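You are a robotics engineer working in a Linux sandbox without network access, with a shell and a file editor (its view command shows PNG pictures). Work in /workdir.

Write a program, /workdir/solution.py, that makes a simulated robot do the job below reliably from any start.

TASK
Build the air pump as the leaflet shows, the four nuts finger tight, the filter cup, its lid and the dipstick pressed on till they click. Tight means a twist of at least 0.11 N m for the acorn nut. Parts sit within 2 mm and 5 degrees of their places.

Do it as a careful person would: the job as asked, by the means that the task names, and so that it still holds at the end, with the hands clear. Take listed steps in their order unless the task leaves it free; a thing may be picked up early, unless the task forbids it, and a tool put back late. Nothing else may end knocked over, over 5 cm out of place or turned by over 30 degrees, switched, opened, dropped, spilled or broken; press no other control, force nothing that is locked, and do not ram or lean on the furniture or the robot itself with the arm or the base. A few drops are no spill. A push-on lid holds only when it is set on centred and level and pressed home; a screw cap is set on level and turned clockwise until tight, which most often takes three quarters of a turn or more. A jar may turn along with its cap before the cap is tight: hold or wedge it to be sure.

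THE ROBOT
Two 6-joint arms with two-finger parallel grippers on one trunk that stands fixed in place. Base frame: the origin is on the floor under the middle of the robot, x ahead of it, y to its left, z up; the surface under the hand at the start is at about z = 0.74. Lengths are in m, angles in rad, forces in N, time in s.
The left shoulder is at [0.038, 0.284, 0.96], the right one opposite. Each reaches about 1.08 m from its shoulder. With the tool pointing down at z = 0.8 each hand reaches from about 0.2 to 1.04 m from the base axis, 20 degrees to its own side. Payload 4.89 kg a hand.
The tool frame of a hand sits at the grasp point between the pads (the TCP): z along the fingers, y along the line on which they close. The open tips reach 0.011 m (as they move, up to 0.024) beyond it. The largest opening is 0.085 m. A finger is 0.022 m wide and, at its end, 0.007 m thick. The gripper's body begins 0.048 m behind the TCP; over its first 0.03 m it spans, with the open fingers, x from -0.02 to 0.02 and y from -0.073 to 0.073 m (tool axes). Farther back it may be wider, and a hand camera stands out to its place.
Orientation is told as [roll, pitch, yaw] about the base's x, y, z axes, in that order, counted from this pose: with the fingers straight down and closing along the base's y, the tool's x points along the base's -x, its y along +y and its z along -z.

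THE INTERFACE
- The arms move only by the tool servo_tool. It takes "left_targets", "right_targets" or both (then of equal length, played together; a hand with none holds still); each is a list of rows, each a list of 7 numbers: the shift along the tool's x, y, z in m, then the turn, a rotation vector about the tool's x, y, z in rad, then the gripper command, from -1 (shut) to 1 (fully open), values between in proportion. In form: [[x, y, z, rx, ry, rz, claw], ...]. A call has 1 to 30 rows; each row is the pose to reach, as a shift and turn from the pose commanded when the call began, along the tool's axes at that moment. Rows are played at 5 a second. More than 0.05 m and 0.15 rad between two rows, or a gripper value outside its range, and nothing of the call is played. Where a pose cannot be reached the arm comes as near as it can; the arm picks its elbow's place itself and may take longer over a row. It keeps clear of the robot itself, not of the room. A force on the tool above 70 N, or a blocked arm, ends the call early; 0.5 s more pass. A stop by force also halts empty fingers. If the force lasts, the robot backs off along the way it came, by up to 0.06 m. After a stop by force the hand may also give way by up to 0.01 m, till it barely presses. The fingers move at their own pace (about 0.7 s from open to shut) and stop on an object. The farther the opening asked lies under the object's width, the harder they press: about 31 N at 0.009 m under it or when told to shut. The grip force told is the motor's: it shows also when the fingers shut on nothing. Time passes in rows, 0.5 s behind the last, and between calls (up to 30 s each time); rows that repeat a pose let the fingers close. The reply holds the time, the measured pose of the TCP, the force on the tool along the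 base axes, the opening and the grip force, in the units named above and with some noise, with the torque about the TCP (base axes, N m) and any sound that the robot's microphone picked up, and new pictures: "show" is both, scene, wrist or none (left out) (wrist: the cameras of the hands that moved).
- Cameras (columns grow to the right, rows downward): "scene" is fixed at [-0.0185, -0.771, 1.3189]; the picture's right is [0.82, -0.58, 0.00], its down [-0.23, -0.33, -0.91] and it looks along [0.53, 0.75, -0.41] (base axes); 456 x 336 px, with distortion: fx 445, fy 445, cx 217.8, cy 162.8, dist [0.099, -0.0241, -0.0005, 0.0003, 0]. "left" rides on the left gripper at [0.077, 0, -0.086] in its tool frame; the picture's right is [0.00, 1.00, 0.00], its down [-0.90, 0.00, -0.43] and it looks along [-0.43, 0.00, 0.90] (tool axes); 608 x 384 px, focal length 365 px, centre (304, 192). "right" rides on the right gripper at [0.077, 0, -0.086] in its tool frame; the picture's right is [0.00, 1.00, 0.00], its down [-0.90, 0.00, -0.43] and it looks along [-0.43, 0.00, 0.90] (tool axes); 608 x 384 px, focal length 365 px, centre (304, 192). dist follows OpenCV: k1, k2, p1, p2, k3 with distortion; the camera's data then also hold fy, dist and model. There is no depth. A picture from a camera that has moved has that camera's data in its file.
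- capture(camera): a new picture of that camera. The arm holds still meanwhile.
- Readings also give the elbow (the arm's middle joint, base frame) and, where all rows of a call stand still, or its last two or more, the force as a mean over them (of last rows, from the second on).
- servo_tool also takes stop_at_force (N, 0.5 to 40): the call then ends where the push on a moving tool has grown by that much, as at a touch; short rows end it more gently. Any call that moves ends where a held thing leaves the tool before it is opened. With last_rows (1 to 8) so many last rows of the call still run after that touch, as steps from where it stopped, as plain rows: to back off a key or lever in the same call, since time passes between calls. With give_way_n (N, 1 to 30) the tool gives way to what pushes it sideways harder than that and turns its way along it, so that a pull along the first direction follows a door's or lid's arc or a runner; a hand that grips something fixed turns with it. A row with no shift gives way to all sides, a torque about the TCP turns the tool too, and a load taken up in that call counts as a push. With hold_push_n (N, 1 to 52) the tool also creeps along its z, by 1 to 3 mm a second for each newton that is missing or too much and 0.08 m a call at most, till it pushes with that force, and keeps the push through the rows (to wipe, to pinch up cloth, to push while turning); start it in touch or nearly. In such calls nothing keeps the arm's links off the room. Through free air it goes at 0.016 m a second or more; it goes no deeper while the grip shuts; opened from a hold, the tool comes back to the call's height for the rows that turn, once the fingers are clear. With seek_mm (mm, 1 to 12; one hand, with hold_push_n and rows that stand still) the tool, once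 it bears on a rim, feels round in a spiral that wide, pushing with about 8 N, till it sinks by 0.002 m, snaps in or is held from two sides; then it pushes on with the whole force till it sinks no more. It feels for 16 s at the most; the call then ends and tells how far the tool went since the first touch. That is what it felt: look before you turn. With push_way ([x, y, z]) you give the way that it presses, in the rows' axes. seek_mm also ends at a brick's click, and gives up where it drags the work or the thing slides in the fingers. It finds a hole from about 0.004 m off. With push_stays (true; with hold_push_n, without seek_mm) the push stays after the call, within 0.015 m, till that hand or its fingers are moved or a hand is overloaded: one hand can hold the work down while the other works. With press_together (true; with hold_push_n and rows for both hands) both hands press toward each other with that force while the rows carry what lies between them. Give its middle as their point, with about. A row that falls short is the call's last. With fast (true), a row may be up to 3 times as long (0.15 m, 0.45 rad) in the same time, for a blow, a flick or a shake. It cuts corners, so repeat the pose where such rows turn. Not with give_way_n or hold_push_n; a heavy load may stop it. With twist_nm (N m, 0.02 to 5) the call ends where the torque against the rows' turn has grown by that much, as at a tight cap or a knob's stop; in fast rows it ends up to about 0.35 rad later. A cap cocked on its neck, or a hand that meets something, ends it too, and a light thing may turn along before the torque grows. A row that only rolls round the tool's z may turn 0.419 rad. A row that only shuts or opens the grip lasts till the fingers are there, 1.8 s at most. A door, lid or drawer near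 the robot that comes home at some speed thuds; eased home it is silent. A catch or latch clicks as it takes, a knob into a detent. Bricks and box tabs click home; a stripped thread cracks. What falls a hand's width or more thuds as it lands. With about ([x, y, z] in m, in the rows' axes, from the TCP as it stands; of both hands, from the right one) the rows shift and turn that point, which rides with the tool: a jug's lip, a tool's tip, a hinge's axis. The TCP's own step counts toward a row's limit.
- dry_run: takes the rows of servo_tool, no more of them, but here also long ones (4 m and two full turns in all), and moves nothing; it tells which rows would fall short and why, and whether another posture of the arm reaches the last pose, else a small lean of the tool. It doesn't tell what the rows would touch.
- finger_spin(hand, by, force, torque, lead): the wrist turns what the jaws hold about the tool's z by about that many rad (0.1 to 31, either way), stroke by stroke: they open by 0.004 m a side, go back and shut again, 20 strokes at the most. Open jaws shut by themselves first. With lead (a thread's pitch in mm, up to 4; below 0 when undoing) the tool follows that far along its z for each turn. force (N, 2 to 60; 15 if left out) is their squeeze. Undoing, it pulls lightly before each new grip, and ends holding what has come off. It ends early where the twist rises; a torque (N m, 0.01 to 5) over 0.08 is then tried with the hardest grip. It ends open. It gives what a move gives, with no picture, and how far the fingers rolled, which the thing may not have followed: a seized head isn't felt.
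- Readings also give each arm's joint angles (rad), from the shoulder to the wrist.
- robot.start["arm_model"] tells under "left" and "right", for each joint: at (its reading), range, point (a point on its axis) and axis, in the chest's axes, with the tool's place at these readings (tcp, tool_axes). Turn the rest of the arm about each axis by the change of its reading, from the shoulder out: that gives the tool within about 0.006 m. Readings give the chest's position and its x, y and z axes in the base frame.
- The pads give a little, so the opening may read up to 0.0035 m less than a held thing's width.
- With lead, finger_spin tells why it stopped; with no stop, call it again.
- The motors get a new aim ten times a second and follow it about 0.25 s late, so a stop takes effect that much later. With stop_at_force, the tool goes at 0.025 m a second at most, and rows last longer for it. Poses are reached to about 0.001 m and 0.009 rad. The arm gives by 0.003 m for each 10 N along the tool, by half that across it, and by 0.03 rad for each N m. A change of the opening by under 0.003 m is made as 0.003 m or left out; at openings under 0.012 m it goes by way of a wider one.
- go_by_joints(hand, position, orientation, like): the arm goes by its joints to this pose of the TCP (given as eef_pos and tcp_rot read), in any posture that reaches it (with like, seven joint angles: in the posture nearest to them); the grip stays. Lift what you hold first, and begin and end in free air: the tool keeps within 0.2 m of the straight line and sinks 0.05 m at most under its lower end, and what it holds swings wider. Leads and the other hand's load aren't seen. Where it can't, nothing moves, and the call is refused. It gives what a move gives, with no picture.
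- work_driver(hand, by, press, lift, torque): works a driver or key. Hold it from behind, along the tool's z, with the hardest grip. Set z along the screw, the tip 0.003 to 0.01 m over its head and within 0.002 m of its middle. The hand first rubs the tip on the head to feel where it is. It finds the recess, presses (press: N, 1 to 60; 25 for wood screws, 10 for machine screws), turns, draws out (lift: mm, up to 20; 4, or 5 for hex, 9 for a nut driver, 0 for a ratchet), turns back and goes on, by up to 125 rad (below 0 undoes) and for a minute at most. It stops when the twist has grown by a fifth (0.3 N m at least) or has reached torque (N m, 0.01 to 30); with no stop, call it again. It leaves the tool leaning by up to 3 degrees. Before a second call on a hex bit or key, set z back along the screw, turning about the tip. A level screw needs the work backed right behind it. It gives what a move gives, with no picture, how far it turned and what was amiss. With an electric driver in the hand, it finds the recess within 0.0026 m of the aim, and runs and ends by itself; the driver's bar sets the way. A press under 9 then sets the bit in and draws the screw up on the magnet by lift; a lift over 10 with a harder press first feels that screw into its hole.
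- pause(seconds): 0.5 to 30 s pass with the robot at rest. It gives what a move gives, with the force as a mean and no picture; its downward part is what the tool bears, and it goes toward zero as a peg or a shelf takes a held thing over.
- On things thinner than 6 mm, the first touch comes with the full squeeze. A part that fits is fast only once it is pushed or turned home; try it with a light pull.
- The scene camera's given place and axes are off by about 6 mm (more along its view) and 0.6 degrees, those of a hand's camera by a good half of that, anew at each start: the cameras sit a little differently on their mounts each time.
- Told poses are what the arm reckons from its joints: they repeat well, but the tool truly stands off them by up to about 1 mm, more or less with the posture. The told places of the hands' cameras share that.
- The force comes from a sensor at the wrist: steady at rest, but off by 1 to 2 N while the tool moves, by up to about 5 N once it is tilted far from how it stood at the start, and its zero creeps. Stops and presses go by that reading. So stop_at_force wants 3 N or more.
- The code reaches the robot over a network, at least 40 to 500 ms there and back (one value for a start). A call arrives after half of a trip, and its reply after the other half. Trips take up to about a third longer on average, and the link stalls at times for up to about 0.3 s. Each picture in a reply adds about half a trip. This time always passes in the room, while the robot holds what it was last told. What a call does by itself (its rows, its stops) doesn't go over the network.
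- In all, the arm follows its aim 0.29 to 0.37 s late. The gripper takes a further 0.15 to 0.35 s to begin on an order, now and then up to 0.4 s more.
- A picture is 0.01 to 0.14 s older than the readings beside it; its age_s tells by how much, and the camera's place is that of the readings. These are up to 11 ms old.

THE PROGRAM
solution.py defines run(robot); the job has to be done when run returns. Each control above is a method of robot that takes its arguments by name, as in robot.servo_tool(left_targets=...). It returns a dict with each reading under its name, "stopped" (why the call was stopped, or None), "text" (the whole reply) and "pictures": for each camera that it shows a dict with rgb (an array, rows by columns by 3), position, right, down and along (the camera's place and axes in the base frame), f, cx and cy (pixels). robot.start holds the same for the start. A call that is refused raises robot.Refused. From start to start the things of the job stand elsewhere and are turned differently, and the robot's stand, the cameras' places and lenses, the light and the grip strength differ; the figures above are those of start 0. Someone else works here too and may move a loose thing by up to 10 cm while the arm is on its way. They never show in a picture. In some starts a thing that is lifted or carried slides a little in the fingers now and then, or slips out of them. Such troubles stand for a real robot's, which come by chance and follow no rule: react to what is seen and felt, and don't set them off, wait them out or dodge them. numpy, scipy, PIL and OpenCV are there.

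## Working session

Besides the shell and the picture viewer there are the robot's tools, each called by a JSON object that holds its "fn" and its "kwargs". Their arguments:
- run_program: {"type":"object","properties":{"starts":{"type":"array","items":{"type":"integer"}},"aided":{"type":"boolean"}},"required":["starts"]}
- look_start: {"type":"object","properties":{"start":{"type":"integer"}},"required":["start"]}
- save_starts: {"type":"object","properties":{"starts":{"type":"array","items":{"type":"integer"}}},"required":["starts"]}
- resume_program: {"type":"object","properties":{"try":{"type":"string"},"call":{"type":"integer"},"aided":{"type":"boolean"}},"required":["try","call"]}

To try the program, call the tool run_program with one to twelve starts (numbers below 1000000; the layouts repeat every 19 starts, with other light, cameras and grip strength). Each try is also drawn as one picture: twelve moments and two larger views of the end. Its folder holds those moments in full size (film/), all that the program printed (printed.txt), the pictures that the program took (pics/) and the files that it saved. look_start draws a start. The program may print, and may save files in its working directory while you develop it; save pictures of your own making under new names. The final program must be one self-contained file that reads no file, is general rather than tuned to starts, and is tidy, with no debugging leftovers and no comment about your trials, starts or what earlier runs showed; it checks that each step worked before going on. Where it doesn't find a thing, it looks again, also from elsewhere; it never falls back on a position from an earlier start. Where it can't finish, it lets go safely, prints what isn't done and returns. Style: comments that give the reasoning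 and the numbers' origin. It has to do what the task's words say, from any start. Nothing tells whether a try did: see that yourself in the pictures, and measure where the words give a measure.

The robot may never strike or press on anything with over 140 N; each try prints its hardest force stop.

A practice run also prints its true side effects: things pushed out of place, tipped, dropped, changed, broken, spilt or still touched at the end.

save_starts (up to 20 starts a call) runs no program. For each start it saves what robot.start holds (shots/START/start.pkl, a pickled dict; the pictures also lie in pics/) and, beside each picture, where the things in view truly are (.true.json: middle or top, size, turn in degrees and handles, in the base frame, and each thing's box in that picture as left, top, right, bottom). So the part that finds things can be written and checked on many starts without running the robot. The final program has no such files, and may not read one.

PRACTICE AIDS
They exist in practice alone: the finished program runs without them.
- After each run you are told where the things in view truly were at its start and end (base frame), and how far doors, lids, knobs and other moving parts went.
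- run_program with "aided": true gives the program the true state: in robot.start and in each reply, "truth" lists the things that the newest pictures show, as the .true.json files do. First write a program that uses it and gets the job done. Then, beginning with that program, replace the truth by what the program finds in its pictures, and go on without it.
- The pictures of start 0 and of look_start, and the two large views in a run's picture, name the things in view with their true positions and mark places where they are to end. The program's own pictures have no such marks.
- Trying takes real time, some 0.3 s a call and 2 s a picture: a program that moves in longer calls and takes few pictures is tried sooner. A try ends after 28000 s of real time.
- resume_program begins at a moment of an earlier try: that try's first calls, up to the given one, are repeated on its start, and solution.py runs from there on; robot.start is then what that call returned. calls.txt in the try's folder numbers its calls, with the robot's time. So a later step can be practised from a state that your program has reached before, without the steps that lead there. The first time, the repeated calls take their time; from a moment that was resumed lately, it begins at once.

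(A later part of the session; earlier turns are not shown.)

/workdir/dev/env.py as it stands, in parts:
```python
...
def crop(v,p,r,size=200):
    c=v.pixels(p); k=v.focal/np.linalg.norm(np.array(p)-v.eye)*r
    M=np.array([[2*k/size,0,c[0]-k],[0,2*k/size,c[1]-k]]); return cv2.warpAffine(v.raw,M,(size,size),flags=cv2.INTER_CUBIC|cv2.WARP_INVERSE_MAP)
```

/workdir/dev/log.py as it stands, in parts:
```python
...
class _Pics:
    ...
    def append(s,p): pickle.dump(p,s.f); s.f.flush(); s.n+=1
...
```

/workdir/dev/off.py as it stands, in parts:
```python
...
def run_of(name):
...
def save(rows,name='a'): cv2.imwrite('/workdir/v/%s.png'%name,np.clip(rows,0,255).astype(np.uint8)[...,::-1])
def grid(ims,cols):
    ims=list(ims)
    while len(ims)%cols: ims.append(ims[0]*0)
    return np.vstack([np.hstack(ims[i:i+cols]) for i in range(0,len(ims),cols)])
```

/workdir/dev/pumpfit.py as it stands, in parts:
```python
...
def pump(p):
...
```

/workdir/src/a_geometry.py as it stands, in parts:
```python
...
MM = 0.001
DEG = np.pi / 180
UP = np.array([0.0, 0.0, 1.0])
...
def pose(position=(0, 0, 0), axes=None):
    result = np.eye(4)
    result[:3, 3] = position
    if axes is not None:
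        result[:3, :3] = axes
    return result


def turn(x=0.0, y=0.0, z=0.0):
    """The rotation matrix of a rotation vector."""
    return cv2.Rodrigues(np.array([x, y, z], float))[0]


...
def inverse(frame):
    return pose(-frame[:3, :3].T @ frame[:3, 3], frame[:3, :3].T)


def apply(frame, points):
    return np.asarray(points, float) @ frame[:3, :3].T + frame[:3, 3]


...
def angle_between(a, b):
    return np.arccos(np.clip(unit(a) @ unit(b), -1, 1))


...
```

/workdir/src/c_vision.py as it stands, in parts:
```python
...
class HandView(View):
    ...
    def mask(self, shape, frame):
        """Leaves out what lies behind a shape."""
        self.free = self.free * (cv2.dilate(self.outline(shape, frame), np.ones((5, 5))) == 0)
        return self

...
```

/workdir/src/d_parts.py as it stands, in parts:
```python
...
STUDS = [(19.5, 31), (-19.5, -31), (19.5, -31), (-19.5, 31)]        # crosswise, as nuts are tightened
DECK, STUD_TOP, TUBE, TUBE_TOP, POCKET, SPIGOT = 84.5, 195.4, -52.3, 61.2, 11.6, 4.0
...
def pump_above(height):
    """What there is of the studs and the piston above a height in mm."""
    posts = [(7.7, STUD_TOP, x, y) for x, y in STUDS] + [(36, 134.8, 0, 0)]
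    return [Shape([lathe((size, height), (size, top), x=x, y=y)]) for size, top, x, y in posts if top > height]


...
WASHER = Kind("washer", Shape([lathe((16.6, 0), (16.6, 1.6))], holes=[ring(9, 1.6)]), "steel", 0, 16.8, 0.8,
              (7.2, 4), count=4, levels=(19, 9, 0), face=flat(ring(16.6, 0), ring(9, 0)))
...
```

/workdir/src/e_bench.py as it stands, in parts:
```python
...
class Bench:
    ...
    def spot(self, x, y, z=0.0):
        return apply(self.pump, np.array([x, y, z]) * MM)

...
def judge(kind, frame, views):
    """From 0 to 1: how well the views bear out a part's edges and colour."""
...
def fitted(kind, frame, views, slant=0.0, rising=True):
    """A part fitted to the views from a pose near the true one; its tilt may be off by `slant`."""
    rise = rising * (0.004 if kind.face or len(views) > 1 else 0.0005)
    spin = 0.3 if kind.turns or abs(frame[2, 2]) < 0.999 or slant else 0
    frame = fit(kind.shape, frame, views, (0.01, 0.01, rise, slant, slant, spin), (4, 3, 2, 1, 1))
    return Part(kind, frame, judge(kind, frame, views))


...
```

```bash
cd /workdir && cat src/d_parts.py; sed -n 1,200p src/c_vision.py
```

```text
# ---------------------------------------------------------------------------------------------
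# The kit. A part's frame is at the middle of its underside, turned as it sits on the pump. The
# pump's frame is on the bench under the piston, with x toward the flywheel.
# ---------------------------------------------------------------------------------------------
STUDS = [(19.5, 31), (-19.5, -31), (19.5, -31), (-19.5, 31)]        # crosswise, as nuts are tightened
DECK, STUD_TOP, TUBE, TUBE_TOP, POCKET, SPIGOT = 84.5, 195.4, -52.3, 61.2, 11.6, 4.0
PUMP = Shape(
    [prism(slab(114, 140.2, 1, 0, x=-11.1), 6.3), lathe((109.4, 50.6), (109.4, 65.9))[:, ::-1] + (0, 0, 58.1)]
    + [lathe((7.7, DECK), (7.7, STUD_TOP - 1.3), (5.2, STUD_TOP), x=x, y=y) for x, y in STUDS],
    rims=[slab(58.1, 82.3, 7.8, DECK), ring(32, 134.8), ring(11.9, TUBE_TOP, TUBE), ring(21.8, TUBE_TOP, TUBE)]
    + [ring(5.2, STUD_TOP, x, y) for x, y in STUDS]
    + [ring(6.5, 8.6, x, y) for x in (-56.2, 34.1) for y in (60.4, -60.4)],
    screens=[np.vstack([slab(76, 100, 14, 6), slab(76, 100, 14, 76), slab(64, 88, 10, DECK - 0.5)]),
             lathe((36, 100), (36, 134.5)), lathe((21.8, 0), (21.8, TUBE_TOP), x=TUBE)])


def pump_above(height):
    """What there is of the studs and the piston above a height in mm."""
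    posts = [(7.7, STUD_TOP, x, y) for x, y in STUDS] + [(36, 134.8, 0, 0)]
    return [Shape([lathe((size, height), (size, top), x=x, y=y)]) for size, top, x, y in posts if top > height]


@dataclasses.dataclass(eq=False)
class Kind:
    name: str
    shape: Shape
    paint: str
    turns: int                  # in how many turns about its axis it is the same; 0 for a round one
    width: float                # mm between the pads, which close along its x
    waist: float                # mm: the height at which the pads take it
    depths: tuple               # mm by which the finger tips may reach past the waist, the best first
    rests: tuple = (UPRIGHT,)   # the ways it is laid out, or stood
    tumbles: tuple = ()         # further ways in which it may lie after a fall
    count: int = 1
    levels: tuple = (0, 9)      # mm over the bench at which it may rest, the likeliest first
    crosswise: float = None     # mm between pads that close along its y, where that is another grip
    face: Shape = None          # the flat outline by which it is sought, if not by its colour

    @property
    def height(self):
        return self.shape.corners[:, 2].max()

    @property
    def thin(self):
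        return self.height < 3 * MM

    def same_turns(self):
        """The turns about its axis that leave it as it is."""
        count = self.turns or 24
        return np.array([pose(axes=turn(z=2 * np.pi * step / count)) for step in range(count)])

    def balls(self):
        return np.vstack([box_balls(x, y, z, 9, 1) for x, y, z, _ in self.boxes()])

    def turned(self, frame, rotation):
        """A pose turned about the part's waist."""
        waist = frame[:3, 2] * self.waist * MM
        return pose(frame[:3, 3] + waist - rotation @ waist, rotation @ frame[:3, :3])

    def levelled(self, frame):
        """The nearest pose in which it can rest on a level top."""
        # Seen from the part, a round one may have any side up.
        spins = self.same_turns[:, :3, :3] if self.turns else [turn(z=bearing(frame[2, :3]) + side) for side in (-np.pi / 2, np.pi / 2)]
        ups = np.array([frame[:3, :3] @ spin @ rest[2] for rest in self.rests + self.tumbles for spin in spins])
        up = ups[ups[:, 2].argmax()]
        return self.turned(frame, turn(*unit(np.cross(up, UP)) * angle_between(up, UP)))

    def resting(self, rest, spot, yaw):
        """Its pose when it rests with its waist over a spot of a level surface."""
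        axes = turn(z=yaw) @ rest
        waist = axes[:, 2] * self.waist * MM * (1, 1, 0)
        return pose(spot - waist - (self.shape.corners @ axes[2]).min() * UP, axes)

    def boxes(self):
        """Its bodies as ranges in mm with a rounding."""
        for body in self.shape.bodies:
            low, high = body.min(0) / MM, body.max(0) / MM
            radius = np.linalg.norm(body[:, :2] / MM - (low + high)[:2] / 2, axis=1).max()
            yield *zip(low, high), (high - low)[:2].min() / 2 if radius < 0.51 * (high - low)[:2].max() else 0


def flat(*loops):
    return Shape([], loops)


PLATE_FACE = flat(slab(58, 82, 8, 0), *(ring(9.2, 0, x, y) for x, y in STUDS))


def plate(name, paint, thickness, pockets, depths, bores=None, waist=None, extras=(), **more):
    """A part with the stack's outline and the four holes for the studs.

    `pockets` are the further holes in its top, as diameter and place; `bores` those in its
    underside, where that looks different.
    """
    def holes(others, z):
        return [ring(9.2, z, x, y) for x, y in STUDS] + [ring(size, z, 0, y) for size, y in others]

    shape = Shape([prism(slab(58, 82, 8, 0), thickness), *extras], [slab(58, 82, 8, thickness)] if thickness > 5 else [],
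                  holes(pockets, thickness) + (holes(bores, 0) if bores else []))
    return Kind(name, shape, paint, 1 if extras else 2, 58, thickness / 2 if waist is None else waist, depths,
                crosswise=None if extras else 82, face=PLATE_FACE, **more)


def pair(diameter):
    return [(diameter, POCKET), (diameter, -POCKET)]


def valve(name, paint):
    return Kind(name, Shape([lathe((16.7, 0), (16.7, 13.5)), lathe((5, 13.5), (5, 15.7))], [ring(16.7, 13.5)]),
                paint, 0, 16.7, 9.5, (5.5, 3.5, 2), tumbles=(ON_SIDE, turn(x=-155 * DEG)))      # the last on its nub


def nut_shape():
    foot, shoulder = ring(16.2, 0, corners=6), ring(16.2, 12.5, corners=6)
    dome = lathe((13, 12.5), *[(13 * np.cos(angle), 13.5 + 6.5 * np.sin(angle)) for angle in np.linspace(0, 1.4, 5)])
    flats = [[foot[side - 1], foot[side], shoulder[side], shoulder[side - 1]] for side in (0, 2, 4)]
    return Shape([np.vstack([foot, shoulder]), dome], flats)


NIPPLE = [lathe(*steps)[:, [0, 2, 1]] * (1, -1, 1) + (0, 0, 11.5)
          for steps in ([(14, 41), (14, 46)], [(7.5, 46), (7.5, 57.6)])]
RACKED = (21, 9, 0)         # on the board's rails, on the board, on the bench
OVERTURNED = (ON_SIDE, UPSIDE_DOWN)
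BASE_GASKET = plate("base gasket", "green", 1.5, [(40.2, 0)], (8.5, 5.5, 3), levels=RACKED)
CYLINDER = plate("finned cylinder", "red", 60, [(44.6, 0)], (12, 4), waist=50, tumbles=(ON_SIDE, turn(y=np.pi / 2)))
COPPER_GASKET = plate("copper gasket", "copper", 2, [(41.2, 0)], (8.5, 5.5, 3), levels=RACKED)
VALVE_PLATE = plate("valve plate", "metal", 8, pair(18.2), (10, 6, 3), pair(12), tumbles=OVERTURNED, levels=RACKED)
INTAKE_VALVE, OUTLET_VALVE = valve("intake valve", "blue"), valve("outlet valve", "brass")
HEAD_GASKET = plate("head gasket", "dark grey", 1.5, pair(19.5), (8.5, 5.5, 3), levels=RACKED)
HEAD = plate("cylinder head", "metal", 26, [], (12, 9, 5, 2), pair(19.5), waist=18, tumbles=OVERTURNED,
             extras=[lathe((12.2, 26), (12.2, 33.2), y=SPIGOT), *NIPPLE])
WASHER = Kind("washer", Shape([lathe((16.6, 0), (16.6, 1.6))], holes=[ring(9, 1.6)]), "steel", 0, 16.8, 0.8,
              (7.2, 4), count=4, levels=(19, 9, 0), face=flat(ring(16.6, 0), ring(9, 0)))
HALF_WASHER = flat(ring(16.6, 0.8)[[*range(-6, 6), *range(6, -6, -1)]])
NUT = Kind("acorn nut", nut_shape(), "brass", 6, 16.2, 9.5, (6.5, 4, 2.5, 1.5), (ON_SIDE, UPRIGHT), count=4, crosswise=14)
CUP = Kind("filter cup", Shape([lathe((43, 0), (43, 10)), lathe((38.6, 10), (38.6, 18.5))], [ring(32.5, 18.5), ring(12, 0)]),
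           "black", 0, 43, 6, (5, 3, 1.5), tumbles=OVERTURNED)
ELEMENT = Kind("filter element", Shape([lathe((30, 0), (30, 23))], [ring(30, 23)], [ring(13.5, 23)]),
               "brass", 0, 30, 17, (6, 4, 2), tumbles=(ON_SIDE,))
LID = Kind("filter lid", Shape([lathe((44.8, 0), (44.8, 27.5), (42, 29))], [ring(42, 29), ring(39, 0)]),
           "orange", 0, 44.8, 18, (7, 3), tumbles=OVERTURNED)
DIPSTICK = Kind("dipstick", Shape([lathe((3.8, 0), (3.8, 38.5)), lathe((11.5, 38.5), (11.5, 46)),
                                   lathe((20, 46), (20, 63))]), "brass", 0, 20, 55, (9, 6, 3), (ON_SIDE,))
KINDS = [BASE_GASKET, CYLINDER, COPPER_GASKET, VALVE_PLATE, INTAKE_VALVE, OUTLET_VALVE, HEAD_GASKET, HEAD,
         WASHER, NUT, CUP, ELEMENT, LID, DIPSTICK]


@dataclasses.dataclass(eq=False)
class Part:
    kind: Kind
    frame: np.ndarray
    score: float = 0.0

    @property
    def waist(self):
        return apply(self.frame, (0, 0, self.kind.waist * MM))

    @property
    def lying(self):
        return self.frame[2, 2] < 0.5

    @property
    def upturned(self):
        return self.frame[2, 2] < -0.5

    def solids(self):
        return [block(self.frame, *box) for box in self.kind.boxes()]
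# ---------------------------------------------------------------------------------------------
# Seeing. Things are measured by fitting the edges of their shapes to the edges in pictures.
# ---------------------------------------------------------------------------------------------
def ring(diameter, z, x=0.0, y=0.0, corners=24):
    """A level circle, or a regular polygon; in mm like all outlines."""
    angles = np.arange(corners) * 2 * np.pi / corners
    return np.c_[x + diameter / 2 * np.cos(angles), y + diameter / 2 * np.sin(angles), np.full(corners, z)]


def slab(width, length, rounding, z, x=0.0, y=0.0):
    """A level rectangle with rounded corners."""
    points = []
    for quarter, (right, ahead) in enumerate([(1, 1), (-1, 1), (-1, -1), (1, -1)]):
        for angle in (quarter + np.linspace(0, 1, 4)) * np.pi / 2:
            points.append((x + right * (width / 2 - rounding) + rounding * np.cos(angle),
                           y + ahead * (length / 2 - rounding) + rounding * np.sin(angle), z))
    return np.array(points)


def prism(outline, top):
    return np.vstack([outline, np.c_[outline[:, :2], np.full(len(outline), top)]])


def lathe(*steps, x=0.0, y=0.0):
    """A round body from pairs of diameter and height."""
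    return np.vstack([ring(diameter, z, x, y) for diameter, z in steps])


class Shape:
    """Convex bodies, whose outlines show, and rims drawn on them.

    `holes` are rims that have another colour inside; `screens` are bodies that only hide.
    """

    def __init__(self, bodies, rims=(), holes=(), screens=()):
        self.bodies = [np.array(body, float) * MM for body in bodies]
        self.holes = [np.array(hole, float) * MM for hole in holes]
        self.rims = [np.array(rim, float) * MM for rim in rims] + self.holes
        self.planes = [np.unique(ConvexHull(body).equations.round(6), axis=0)
                       for body in self.bodies + [np.array(body, float) * MM for body in screens]]
        self.corners = np.vstack(self.bodies + self.rims)

    def hides(self, eye, points, margin=0.25 * MM):
        """Which points lie behind or in a body that is shrunk by `margin`; all in the shape's frame."""
        hidden = np.zeros(len(points), bool)
        for planes in self.planes:
            start = points @ planes[:, :3].T + planes[:, 3] + margin
            rate = planes[:, :3] @ eye + planes[:, 3] + margin - start
            crossing = -start / np.where(np.abs(rate) < 1e-9, 1e-9, rate)
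            enter = np.where(rate < -1e-9, crossing, 0).max(1, initial=0)
            leave = np.where(rate > -1e-9, crossing, 1).min(1, initial=1)
            hidden |= enter < leave
        return hidden

    def edges(self, view, frame, spacing=2.0):
        """Points on the edges that face the camera, `spacing` pixels apart, and their directions."""
        loops = list(self.rims)
        for body in self.bodies:
            pixels = view.pixels(apply(frame, body)).astype(np.float32)
            loops.append(body[cv2.convexHull(pixels, returnPoints=False)[:, 0]])
        points, directions = [], []
        for loop in loops:
            loop = np.vstack([loop, loop[:1]])
            run = np.r_[0, np.cumsum(np.linalg.norm(np.diff(view.pixels(apply(frame, loop)), axis=0), axis=1))]
            count = int(np.clip(run[-1] / spacing, 6, 300))
            place = np.interp((np.arange(count) + 0.5) / count * run[-1], run, np.arange(len(loop)))
            side = np.minimum(place.astype(int), len(loop) - 2)
            directions.append(loop[side + 1] - loop[side])
            points.append(loop[side] + (place - side)[:, None] * directions[-1])
        points, directions = np.vstack(points), unit(np.vstack(directions))
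        shown = ~self.hides(apply(inverse(frame), view.eye), points)
        return apply(frame, points[shown]), directions[shown] @ frame[:3, :3].T


def sample(image, pixels):
    """The image's values at fractional pixels, an array of any shape that ends in (column, row)."""
    grid = pixels.astype(np.float32).reshape(len(pixels), -1, 2)
    values = cv2.remap(image, grid, None, cv2.INTER_LINEAR, borderMode=cv2.BORDER_CONSTANT)
    return values.reshape(pixels.shape[:-1] + image.shape[2:])


# Ranges of hue (degrees, -60 to 300), saturation and brightness, with the bench top as grey 1.
PAINTS = {
    "green": ((130, 175), (0.2, 1), (0.3, 9)),
    "red": ((-12, 7), (0.4, 1), (0.15, 9)),
    "orange": ((6, 18), (0.5, 1), (0.4, 9)),
    "copper": ((15, 36), (0.45, 1), (0.3, 9)),          # the board's wood has its hue, but is paler
    "wood": ((14, 32), (0.25, 0.52), (0.3, 9)),
    "brass": ((30, 65), (0.32, 1), (0.15, 9)),          # also the yellow of element and dipstick
    "blue": ((195, 240), (0.33, 1), (0.2, 9)),
    "pump blue": ((203, 230), (0.25, 0.7), (0.2, 1.2)),
    "black": ((-60, 300), (0, 0.35), (0, 0.6)),
    "dark grey": ((-60, 300), (0, 0.25), (0.2, 0.62)),
    "glint": ((-60, 300), (0, 0.5), (1.5, 9)),          # a shiny face that mirrors the lamp
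    "metal": ((-60, 300), (0, 0.27), (0.52, 9)),
    "steel": ((-60, 300), (0, 0.3), (0.1, 9)),          # polished, so as dark as what it mirrors
}


class View:
    """A picture with its camera's pose. `rgb` is balanced so that the bench top is a grey of 128."""

    def __init__(self, rgb, camera, focal, centre, free):
        self.rgb, self.camera, self.focal, self.centre, self.free = rgb, camera, focal, centre, free
        self.slope = [cv2.Scharr(rgb, cv2.CV_32F, dx, 1 - dx, scale=1 / 32) for dx in (1, 0)]
        # Most of a picture is plain, so the median slope is the grain; an edge has to stand out of it.
        slopes = np.linalg.norm(self.slope[0][::3, ::3], axis=2)[free[::3, ::3] > 0]
        self.faint = 2.0 + 2 * float(np.median(np.append(slopes, 1)))

    @property
    def eye(self):
        return self.camera[:3, 3]

    def paints(self):
        """For each pixel, one bit for each of the paints that it may be."""
        hsv = cv2.cvtColor(self.rgb / 128, cv2.COLOR_RGB2HSV)
        hsv[..., 0] = (hsv[..., 0] + 60) % 360 - 60
        return sum((cv2.inRange(hsv, *np.array(ranges, float).T) > 0).astype(np.uint16) << bit
                   for bit, ranges in enumerate(PAINTS.values()))

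    def paint(self, name, cut=lambda image: image):
        """1 where the picture, or a cut of it, has this colour; else 0."""
        return (cut(self.paints) >> list(PAINTS).index(name) & 1) * cut(self.free)

    def outline(self, shape, frame, corner=(0, 0), size=None):
        """The shape drawn into a window of the picture: 1 in its holes, 2 on the rest of it."""
        drawing = np.zeros(self.free.shape if size is None else size[::-1], np.uint8)
        for value, loops in ((2, shape.bodies), (1, shape.holes)):
            for loop in loops:
                sixteenths = np.clip((self.pixels(apply(frame, loop)) - corner) * 16, -5e4, 5e4).astype(np.int32)
                cv2.fillConvexPoly(drawing, cv2.convexHull(sixteenths), value, shift=4)
        return drawing

    def window(self, shape, frame, paint):
        """The shape's drawing with 8 pixels round it, and the free, painted and glinting pixels there."""
        pixels = np.clip(self.pixels(apply(frame, shape.corners)), -200, 800)
        corner = np.floor(pixels.min(0)).astype(int) - 8
        size = tuple(map(int, np.ceil(pixels.max(0)) + 8 - corner))
        cut = functools.partial(cv2.warpAffine, M=np.c_[np.eye(2), -corner], dsize=size, flags=cv2.INTER_NEAREST)
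        return self.outline(shape, frame, corner, size), cut(self.free), self.paint(paint, cut), self.paint("glint", cut)

    def colouring(self, shape, frame, paint):
        """The paint's share inside a shape and in a margin round it."""
        drawing, free, painted, glint = self.window(shape, frame, paint)
        inside = cv2.erode(drawing, np.ones((3, 3))) == 2
        near, wide = (cv2.dilate(drawing, np.ones((width, width))) > 0 for width in (5, 13))
        # Glints may be of any colour, so they count little against the paint.
        counted = (free - 0.8 * glint * (1 - painted))[inside].sum()
        return painted[inside].sum() / max(counted, 1), painted[wide & ~near].sum() / max((wide & ~near).sum(), 1)

    def centred(self, shape, frame, paint):
        """The pose shifted level, so that the shape lies on the middle of its patch of paint."""
        for _ in range(2):
            drawing, free, painted, glint = self.window(shape, frame, paint)
            patch = np.argwhere((painted > 0) & (cv2.dilate(drawing, np.ones((7, 7))) > 0) | (glint * drawing > 0))
            drawn = np.argwhere(drawing * free == 2)
            if len(patch) and len(drawn):
                pixel = self.pixels(frame[:3, 3]) + (patch.mean(0) - drawn.mean(0))[::-1]
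                frame = pose(self.on_level(pixel, frame[2, 3]), frame[:3, :3])
        return frame

    def pixels(self, points):
        local = (np.asarray(points) - self.eye) @ self.camera[:3, :3]
        return self.centre + self.focal * local[..., :2] / np.maximum(local[..., 2:], 0.005)

    def on_level(self, pixels, height):
        """Where the rays through these pixels meet a level plane."""
        flat = (np.asarray(pixels, float) - self.centre) / self.focal
        rays = np.concatenate([flat, np.ones(flat.shape[:-1] + (1,))], -1) @ self.camera[:3, :3].T
        return self.eye + rays * (height - self.eye[2]) / np.minimum(rays[..., 2:], -0.05)

    def match(self, shape, frame, spread):
        """Pairs the shape's edges with the picture's, searching about twice `spread` pixels each way.

        Gives the points; how many pixels each moves across its edge per m; how many pixels off
        the picture's edge lies; and how distinct that edge is, from 0 to 1.
        """
        points, directions = shape.edges(self, frame)
        pixels = self.pixels(points)
        shown = sample(self.free, pixels) > 0.5 if len(points) else np.zeros(0, bool)
        points, directions, pixels = points[shown], directions[shown], pixels[shown]
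        if not len(points):
            return points, points, np.zeros(0), np.zeros(0)
        along = unit(self.pixels(points + 0.1 * MM * directions) - pixels)
        normal = along[:, ::-1] * (1, -1)
        reach = int(2 * spread + 2)
        offsets = np.arange(-reach, reach + 1)
        grid = pixels[:, None] + offsets[:, None] * normal[:, None]
        dx, dy = (sample(slope, grid) for slope in self.slope)
        power = ((dx * normal[:, 0, None, None] + dy * normal[:, 1, None, None]) ** 2).sum(2)
        # An edge that runs another way than the shape's counts for less.
        strength = np.sqrt(power) * power / ((dx ** 2 + dy ** 2).sum(2) + 1e-6)
        before, here, after = strength[:, :-2], strength[:, 1:-1], strength[:, 2:]
        peak = offsets[1:-1] + np.clip(0.5 * (after - before) / np.maximum(2 * here - before - after, 1e-6), -0.5, 0.5)
        distinct = np.where((here >= before) & (here >= after), here ** 2 / (here ** 2 + self.faint ** 2), 0)
        distinct *= sample(self.free, grid)[:, 1:-1]
        best = np.argmax(distinct * here ** 0.3 * np.exp(-0.5 * (peak / spread) ** 2), 1)
        index = np.arange(len(points)), best
        depth = (points - self.eye) @ self.camera[:3, 2]
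```

```bash
cd /workdir && sed -n 200,262p src/c_vision.py; cat > dev/t71.py <<'EOF'
from off import *
import t64
b,P,V=run_of('029_start201')
for n in range(76,88):
    for sh in pump_above(183.5): V[n].mask(sh,b.pump)
def tryit(t,views):
    fr=[t@pose(axes=turn(z=s*DEG))@pose((3.6*MM,0,-3*MM),turn(y=60*DEG)) for s in range(0,360,30)]
    ps=sorted([fitted(WASHER,f,views,.1) for f in fr],key=lambda p:-p.score)[:2]
    out=[]
    for p in ps:
        l=apply(inverse(t),p.waist)/MM
        out.append((round(p.score,2),[round(judge(WASHER,p.frame,[v]),2) for v in views],l.round(1).tolist(),round(angle_between(p.frame[:3,2],UP)/DEG)))
    return out
for ns in ((77,78),(78,79),(80,82),(86,85),(86,83),(86,84)):
  for x,y in STUDS:
    t=pose(b.spot(x,y,STUD_TOP),b.pump[:3,:3])
    print(ns,(x,y),tryit(t,[V[n] for n in ns])[0])
EOF
cd dev && OMP_NUM_THREADS=1 python3 t71.py
```

```text
        depth = (points - self.eye) @ self.camera[:3, 2]
        local = np.c_[normal * self.focal, -((pixels - self.centre) * normal).sum(1)] / depth[:, None]
        return points, local @ self.camera[:3, :3].T, peak[index], distinct[index]

    def support(self, shape, frame):
        """The share of the shape's edges that the picture shows within a pixel."""
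        _, _, off, distinct = self.match(shape, frame, 1.0)
        return float((distinct * np.exp(-0.5 * off ** 2)).sum() / max(len(off), 1))

    def scan(self, shape, frame):
        """How well the shape's edges agree with the picture's when its origin is put at each pixel.

        The outline is only slid, not drawn anew, so this serves for shifts that are small, or level
        in a view from straight above.
        """
        points, directions = shape.edges(self, frame, 1.5)
        pixels = self.pixels(points)
        along = unit(self.pixels(points + 0.1 * MM * directions) - pixels) @ (1, 1j)
        spots = np.rint(pixels - self.pixels(frame[:3, 3])).astype(int)
        low, high = np.minimum(spots.min(0), 0), np.maximum(spots.max(0), 0)
        stencil = np.zeros((high - low + 1)[::-1], complex)
        np.add.at(stencil, tuple((spots - low).T[::-1]), -along ** 2 / len(spots))
        return sum(cv2.filter2D(field, -1, part.astype(np.float32), anchor=tuple(map(int, -low)),
                                borderType=cv2.BORDER_CONSTANT)
                   for field, part in zip(self.grain, (stencil.real, stencil.imag)))

    def grain(self):
        """The edges' directions as cosine and sine of twice their angle, so that the sign drops out."""
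        dx, dy = self.slope
        scale = self.free / ((dx ** 2 + dy ** 2).sum(2) + 2 * self.faint ** 2)
        return [cv2.GaussianBlur(part * scale, (0, 0), 0.8) for part in ((dx ** 2 - dy ** 2).sum(2), 2 * (dx * dy).sum(2))]

    def slide(self, shape, frame, reach):
        """The pose shifted across the picture, by up to `reach` pixels, to where its edges agree best."""
        scores = self.scan(shape, frame)
        shifts = np.dstack(np.indices(scores.shape)[::-1]) - self.pixels(frame[:3, 3])
        near = np.linalg.norm(shifts, axis=2) <= reach
        if not near.any():
            return frame
        depth = (frame[:3, 3] - self.eye) @ self.camera[:3, 2]
        return shifted(frame, self.camera[:3, :2] @ shifts[near][scores[near].argmax()] * depth / self.focal)


class HandView(View):
    """A hand camera's picture, with the tool pose and the opening at which it was taken."""

    def __init__(self, picture, position, gap, mount):
        # The camera's axes are told more steadily than the tool's angles, so they give the turn.
        left, _, right = np.linalg.svd(np.c_[picture["right"], picture["down"], picture["along"]])
        self.tool, self.gap = pose(position, left @ right @ CAMERA_MOUNT[:3, :3].T), gap
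        rgb = cv2.GaussianBlur(picture["rgb"].astype(np.float32), (0, 0), 0.7)
        logs = np.log(rgb[::4, ::4].reshape(-1, 3) + 4)
        grey = (np.ptp(logs, axis=1) < 0.3) & (logs.mean(1) > np.log(60))
        if grey.any():
            rgb *= 128 / np.exp(np.median(logs[grey], 0))
        free = np.pad(np.ones(np.subtract(rgb.shape[:2], 6), np.float32), 3)
        centre = np.array([picture["cx"], picture["cy"]]) - 0.5          # pixels count from their middles
        super().__init__(rgb, self.tool @ mount, picture["f"], centre, free)

    def mask(self, shape, frame):
        """Leaves out what lies behind a shape."""
        self.free = self.free * (cv2.dilate(self.outline(shape, frame), np.ones((5, 5))) == 0)
(77, 78) (19.5, 31) (0.53, [0.6, 0.46], [4.2, 2.1, -5.7], 53)
(77, 78) (-19.5, -31) (0.5, [0.46, 0.54], [0.9, 3.9, -3.6], 60)
(77, 78) (19.5, -31) (0.36, [0.0, 0.71], [0.2, -4.9, -2.7], 66)
(77, 78) (-19.5, 31) (0.65, [0.64, 0.66], [-3.4, 1.7, -1.6], 64)
(78, 79) (19.5, 31) (0.46, [0.43, 0.49], [0.3, 4.4, -2.1], 54)
(78, 79) (-19.5, -31) (0.67, [0.63, 0.71], [2.0, 3.4, -3.2], 57)
(78, 79) (19.5, -31) (0.52, [0.54, 0.5], [-0.1, 3.7, -3.8], 59)
(78, 79) (-19.5, 31) (0.74, [0.67, 0.8], [-3.3, 2.0, -2.0], 62)
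(80, 82) (19.5, 31) (0.55, [0.74, 0.35], [3.5, -6.6, -10.1], 61)
(80, 82) (-19.5, -31) (0.66, [0.66, 0.67], [-1.6, 2.7, -4.3], 68)
(80, 82) (19.5, -31) (0.67, [0.86, 0.48], [-2.2, 2.2, -4.4], 63)
(80, 82) (-19.5, 31) (0.7, [0.64, 0.76], [-3.2, 1.7, -2.2], 64)
(86, 85) (19.5, 31) (0.49, [0.64, 0.35], [3.1, -1.1, -2.5], 55)
(86, 85) (-19.5, -31) (0.48, [0.39, 0.56], [1.2, -5.3, -4.7], 63)
(86, 85) (19.5, -31) (0.48, [0.43, 0.54], [-0.0, -4.8, -4.4], 60)
(86, 85) (-19.5, 31) (0.58, [0.51, 0.66], [-4.1, 1.2, -1.3], 61)
(86, 83) (19.5, 31) (0.54, [0.37, 0.71], [-1.6, 3.5, -2.8], 68)
(86, 83) (-19.5, -31) (0.54, [0.51, 0.58], [-0.0, 3.4, -4.6], 57)
(86, 83) (19.5, -31) (0.65, [0.39, 0.91], [-3.4, 1.3, -4.4], 58)
(86, 83) (-19.5, 31) (0.63, [0.58, 0.68], [-3.4, 2.3, -1.2], 62)
(86, 84) (19.5, 31) (0.51, [0.44, 0.58], [-3.1, -1.9, -4.1], 59)
(86, 84) (-19.5, -31) (0.45, [0.49, 0.4], [0.0, 3.2, -5.1], 60)
(86, 84) (19.5, -31) (0.53, [0.39, 0.66], [-2.9, 1.9, -3.3], 59)
(86, 84) (-19.5, 31) (0.59, [0.58, 0.6], [-3.7, 2.3, -1.8], 60)
```

```bash
cd /workdir/dev && cat > t72.py <<'EOF'
from off import *
import t64
b,P,V=run_of('029_start201')
ims=[]
for x,y in ((-19.5,31),(-19.5,-31),(19.5,-31)):
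    t=b.spot(x,y,STUD_TOP)
    ims+=[crop(V[n],t,.02,240) for n in (78,79,80,82,86)]
save(grid(ims,5))
EOF
OMP_NUM_THREADS=1 python3 t72.py; cat off.py | head -50
```

```text
"""offline access to the pictures of a logged run"""
from env import *
K={k.name:k for k in KINDS}
def pics_of(d):
    f=open(d+'pics.pkl','rb'); P=[]
    while True:
        try: p=pickle.load(f)
        except (EOFError,pickle.UnpicklingError): return P
        P+=p if isinstance(p,list) else [p]
def run_of(name):
    d='/workdir/runs/%s/'%name; D=pickle.load(open(d+'bench.pkl','rb')); b=Bench(D['pump']); b.fittings=D['fittings']; b.board,b.strip=(shifted(f[0],-4.5*MM*UP) for f in D['fittings'][:2]); b.loose=[Part(K[n],f,s) for n,f,s in D['loose']]
    P=pics_of(d); b.D=D
    class Views:
        def __len__(s): return len(P)
        def __getitem__(s,n):
            p=P[n]; a=D['arms'][p['hand']=='right']; early=p['tag'] in('survey','find_pump') and np.abs(p['mount']-a['mount']).max()>1e-9
            v=HandView(p['pic'],p['position']+(a['offset'] if early else 0),p['gap'],a['mount']).mask_fingers(); v.p=p; v.raw=p['pic']['rgb']; v.number=n; return v
    return b,P,Views()
def truth_of(p,kind): return [t for t in p['truth'] or [] if kind.name in t['name']]
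def save(rows,name='a'): cv2.imwrite('/workdir/v/%s.png'%name,np.clip(rows,0,255).astype(np.uint8)[...,::-1])
def grid(ims,cols):
    ims=list(ims)
    while len(ims)%cols: ims.append(ims[0]*0)
    return np.vstack([np.hstack(ims[i:i+cols]) for i in range(0,len(ims),cols)])
```

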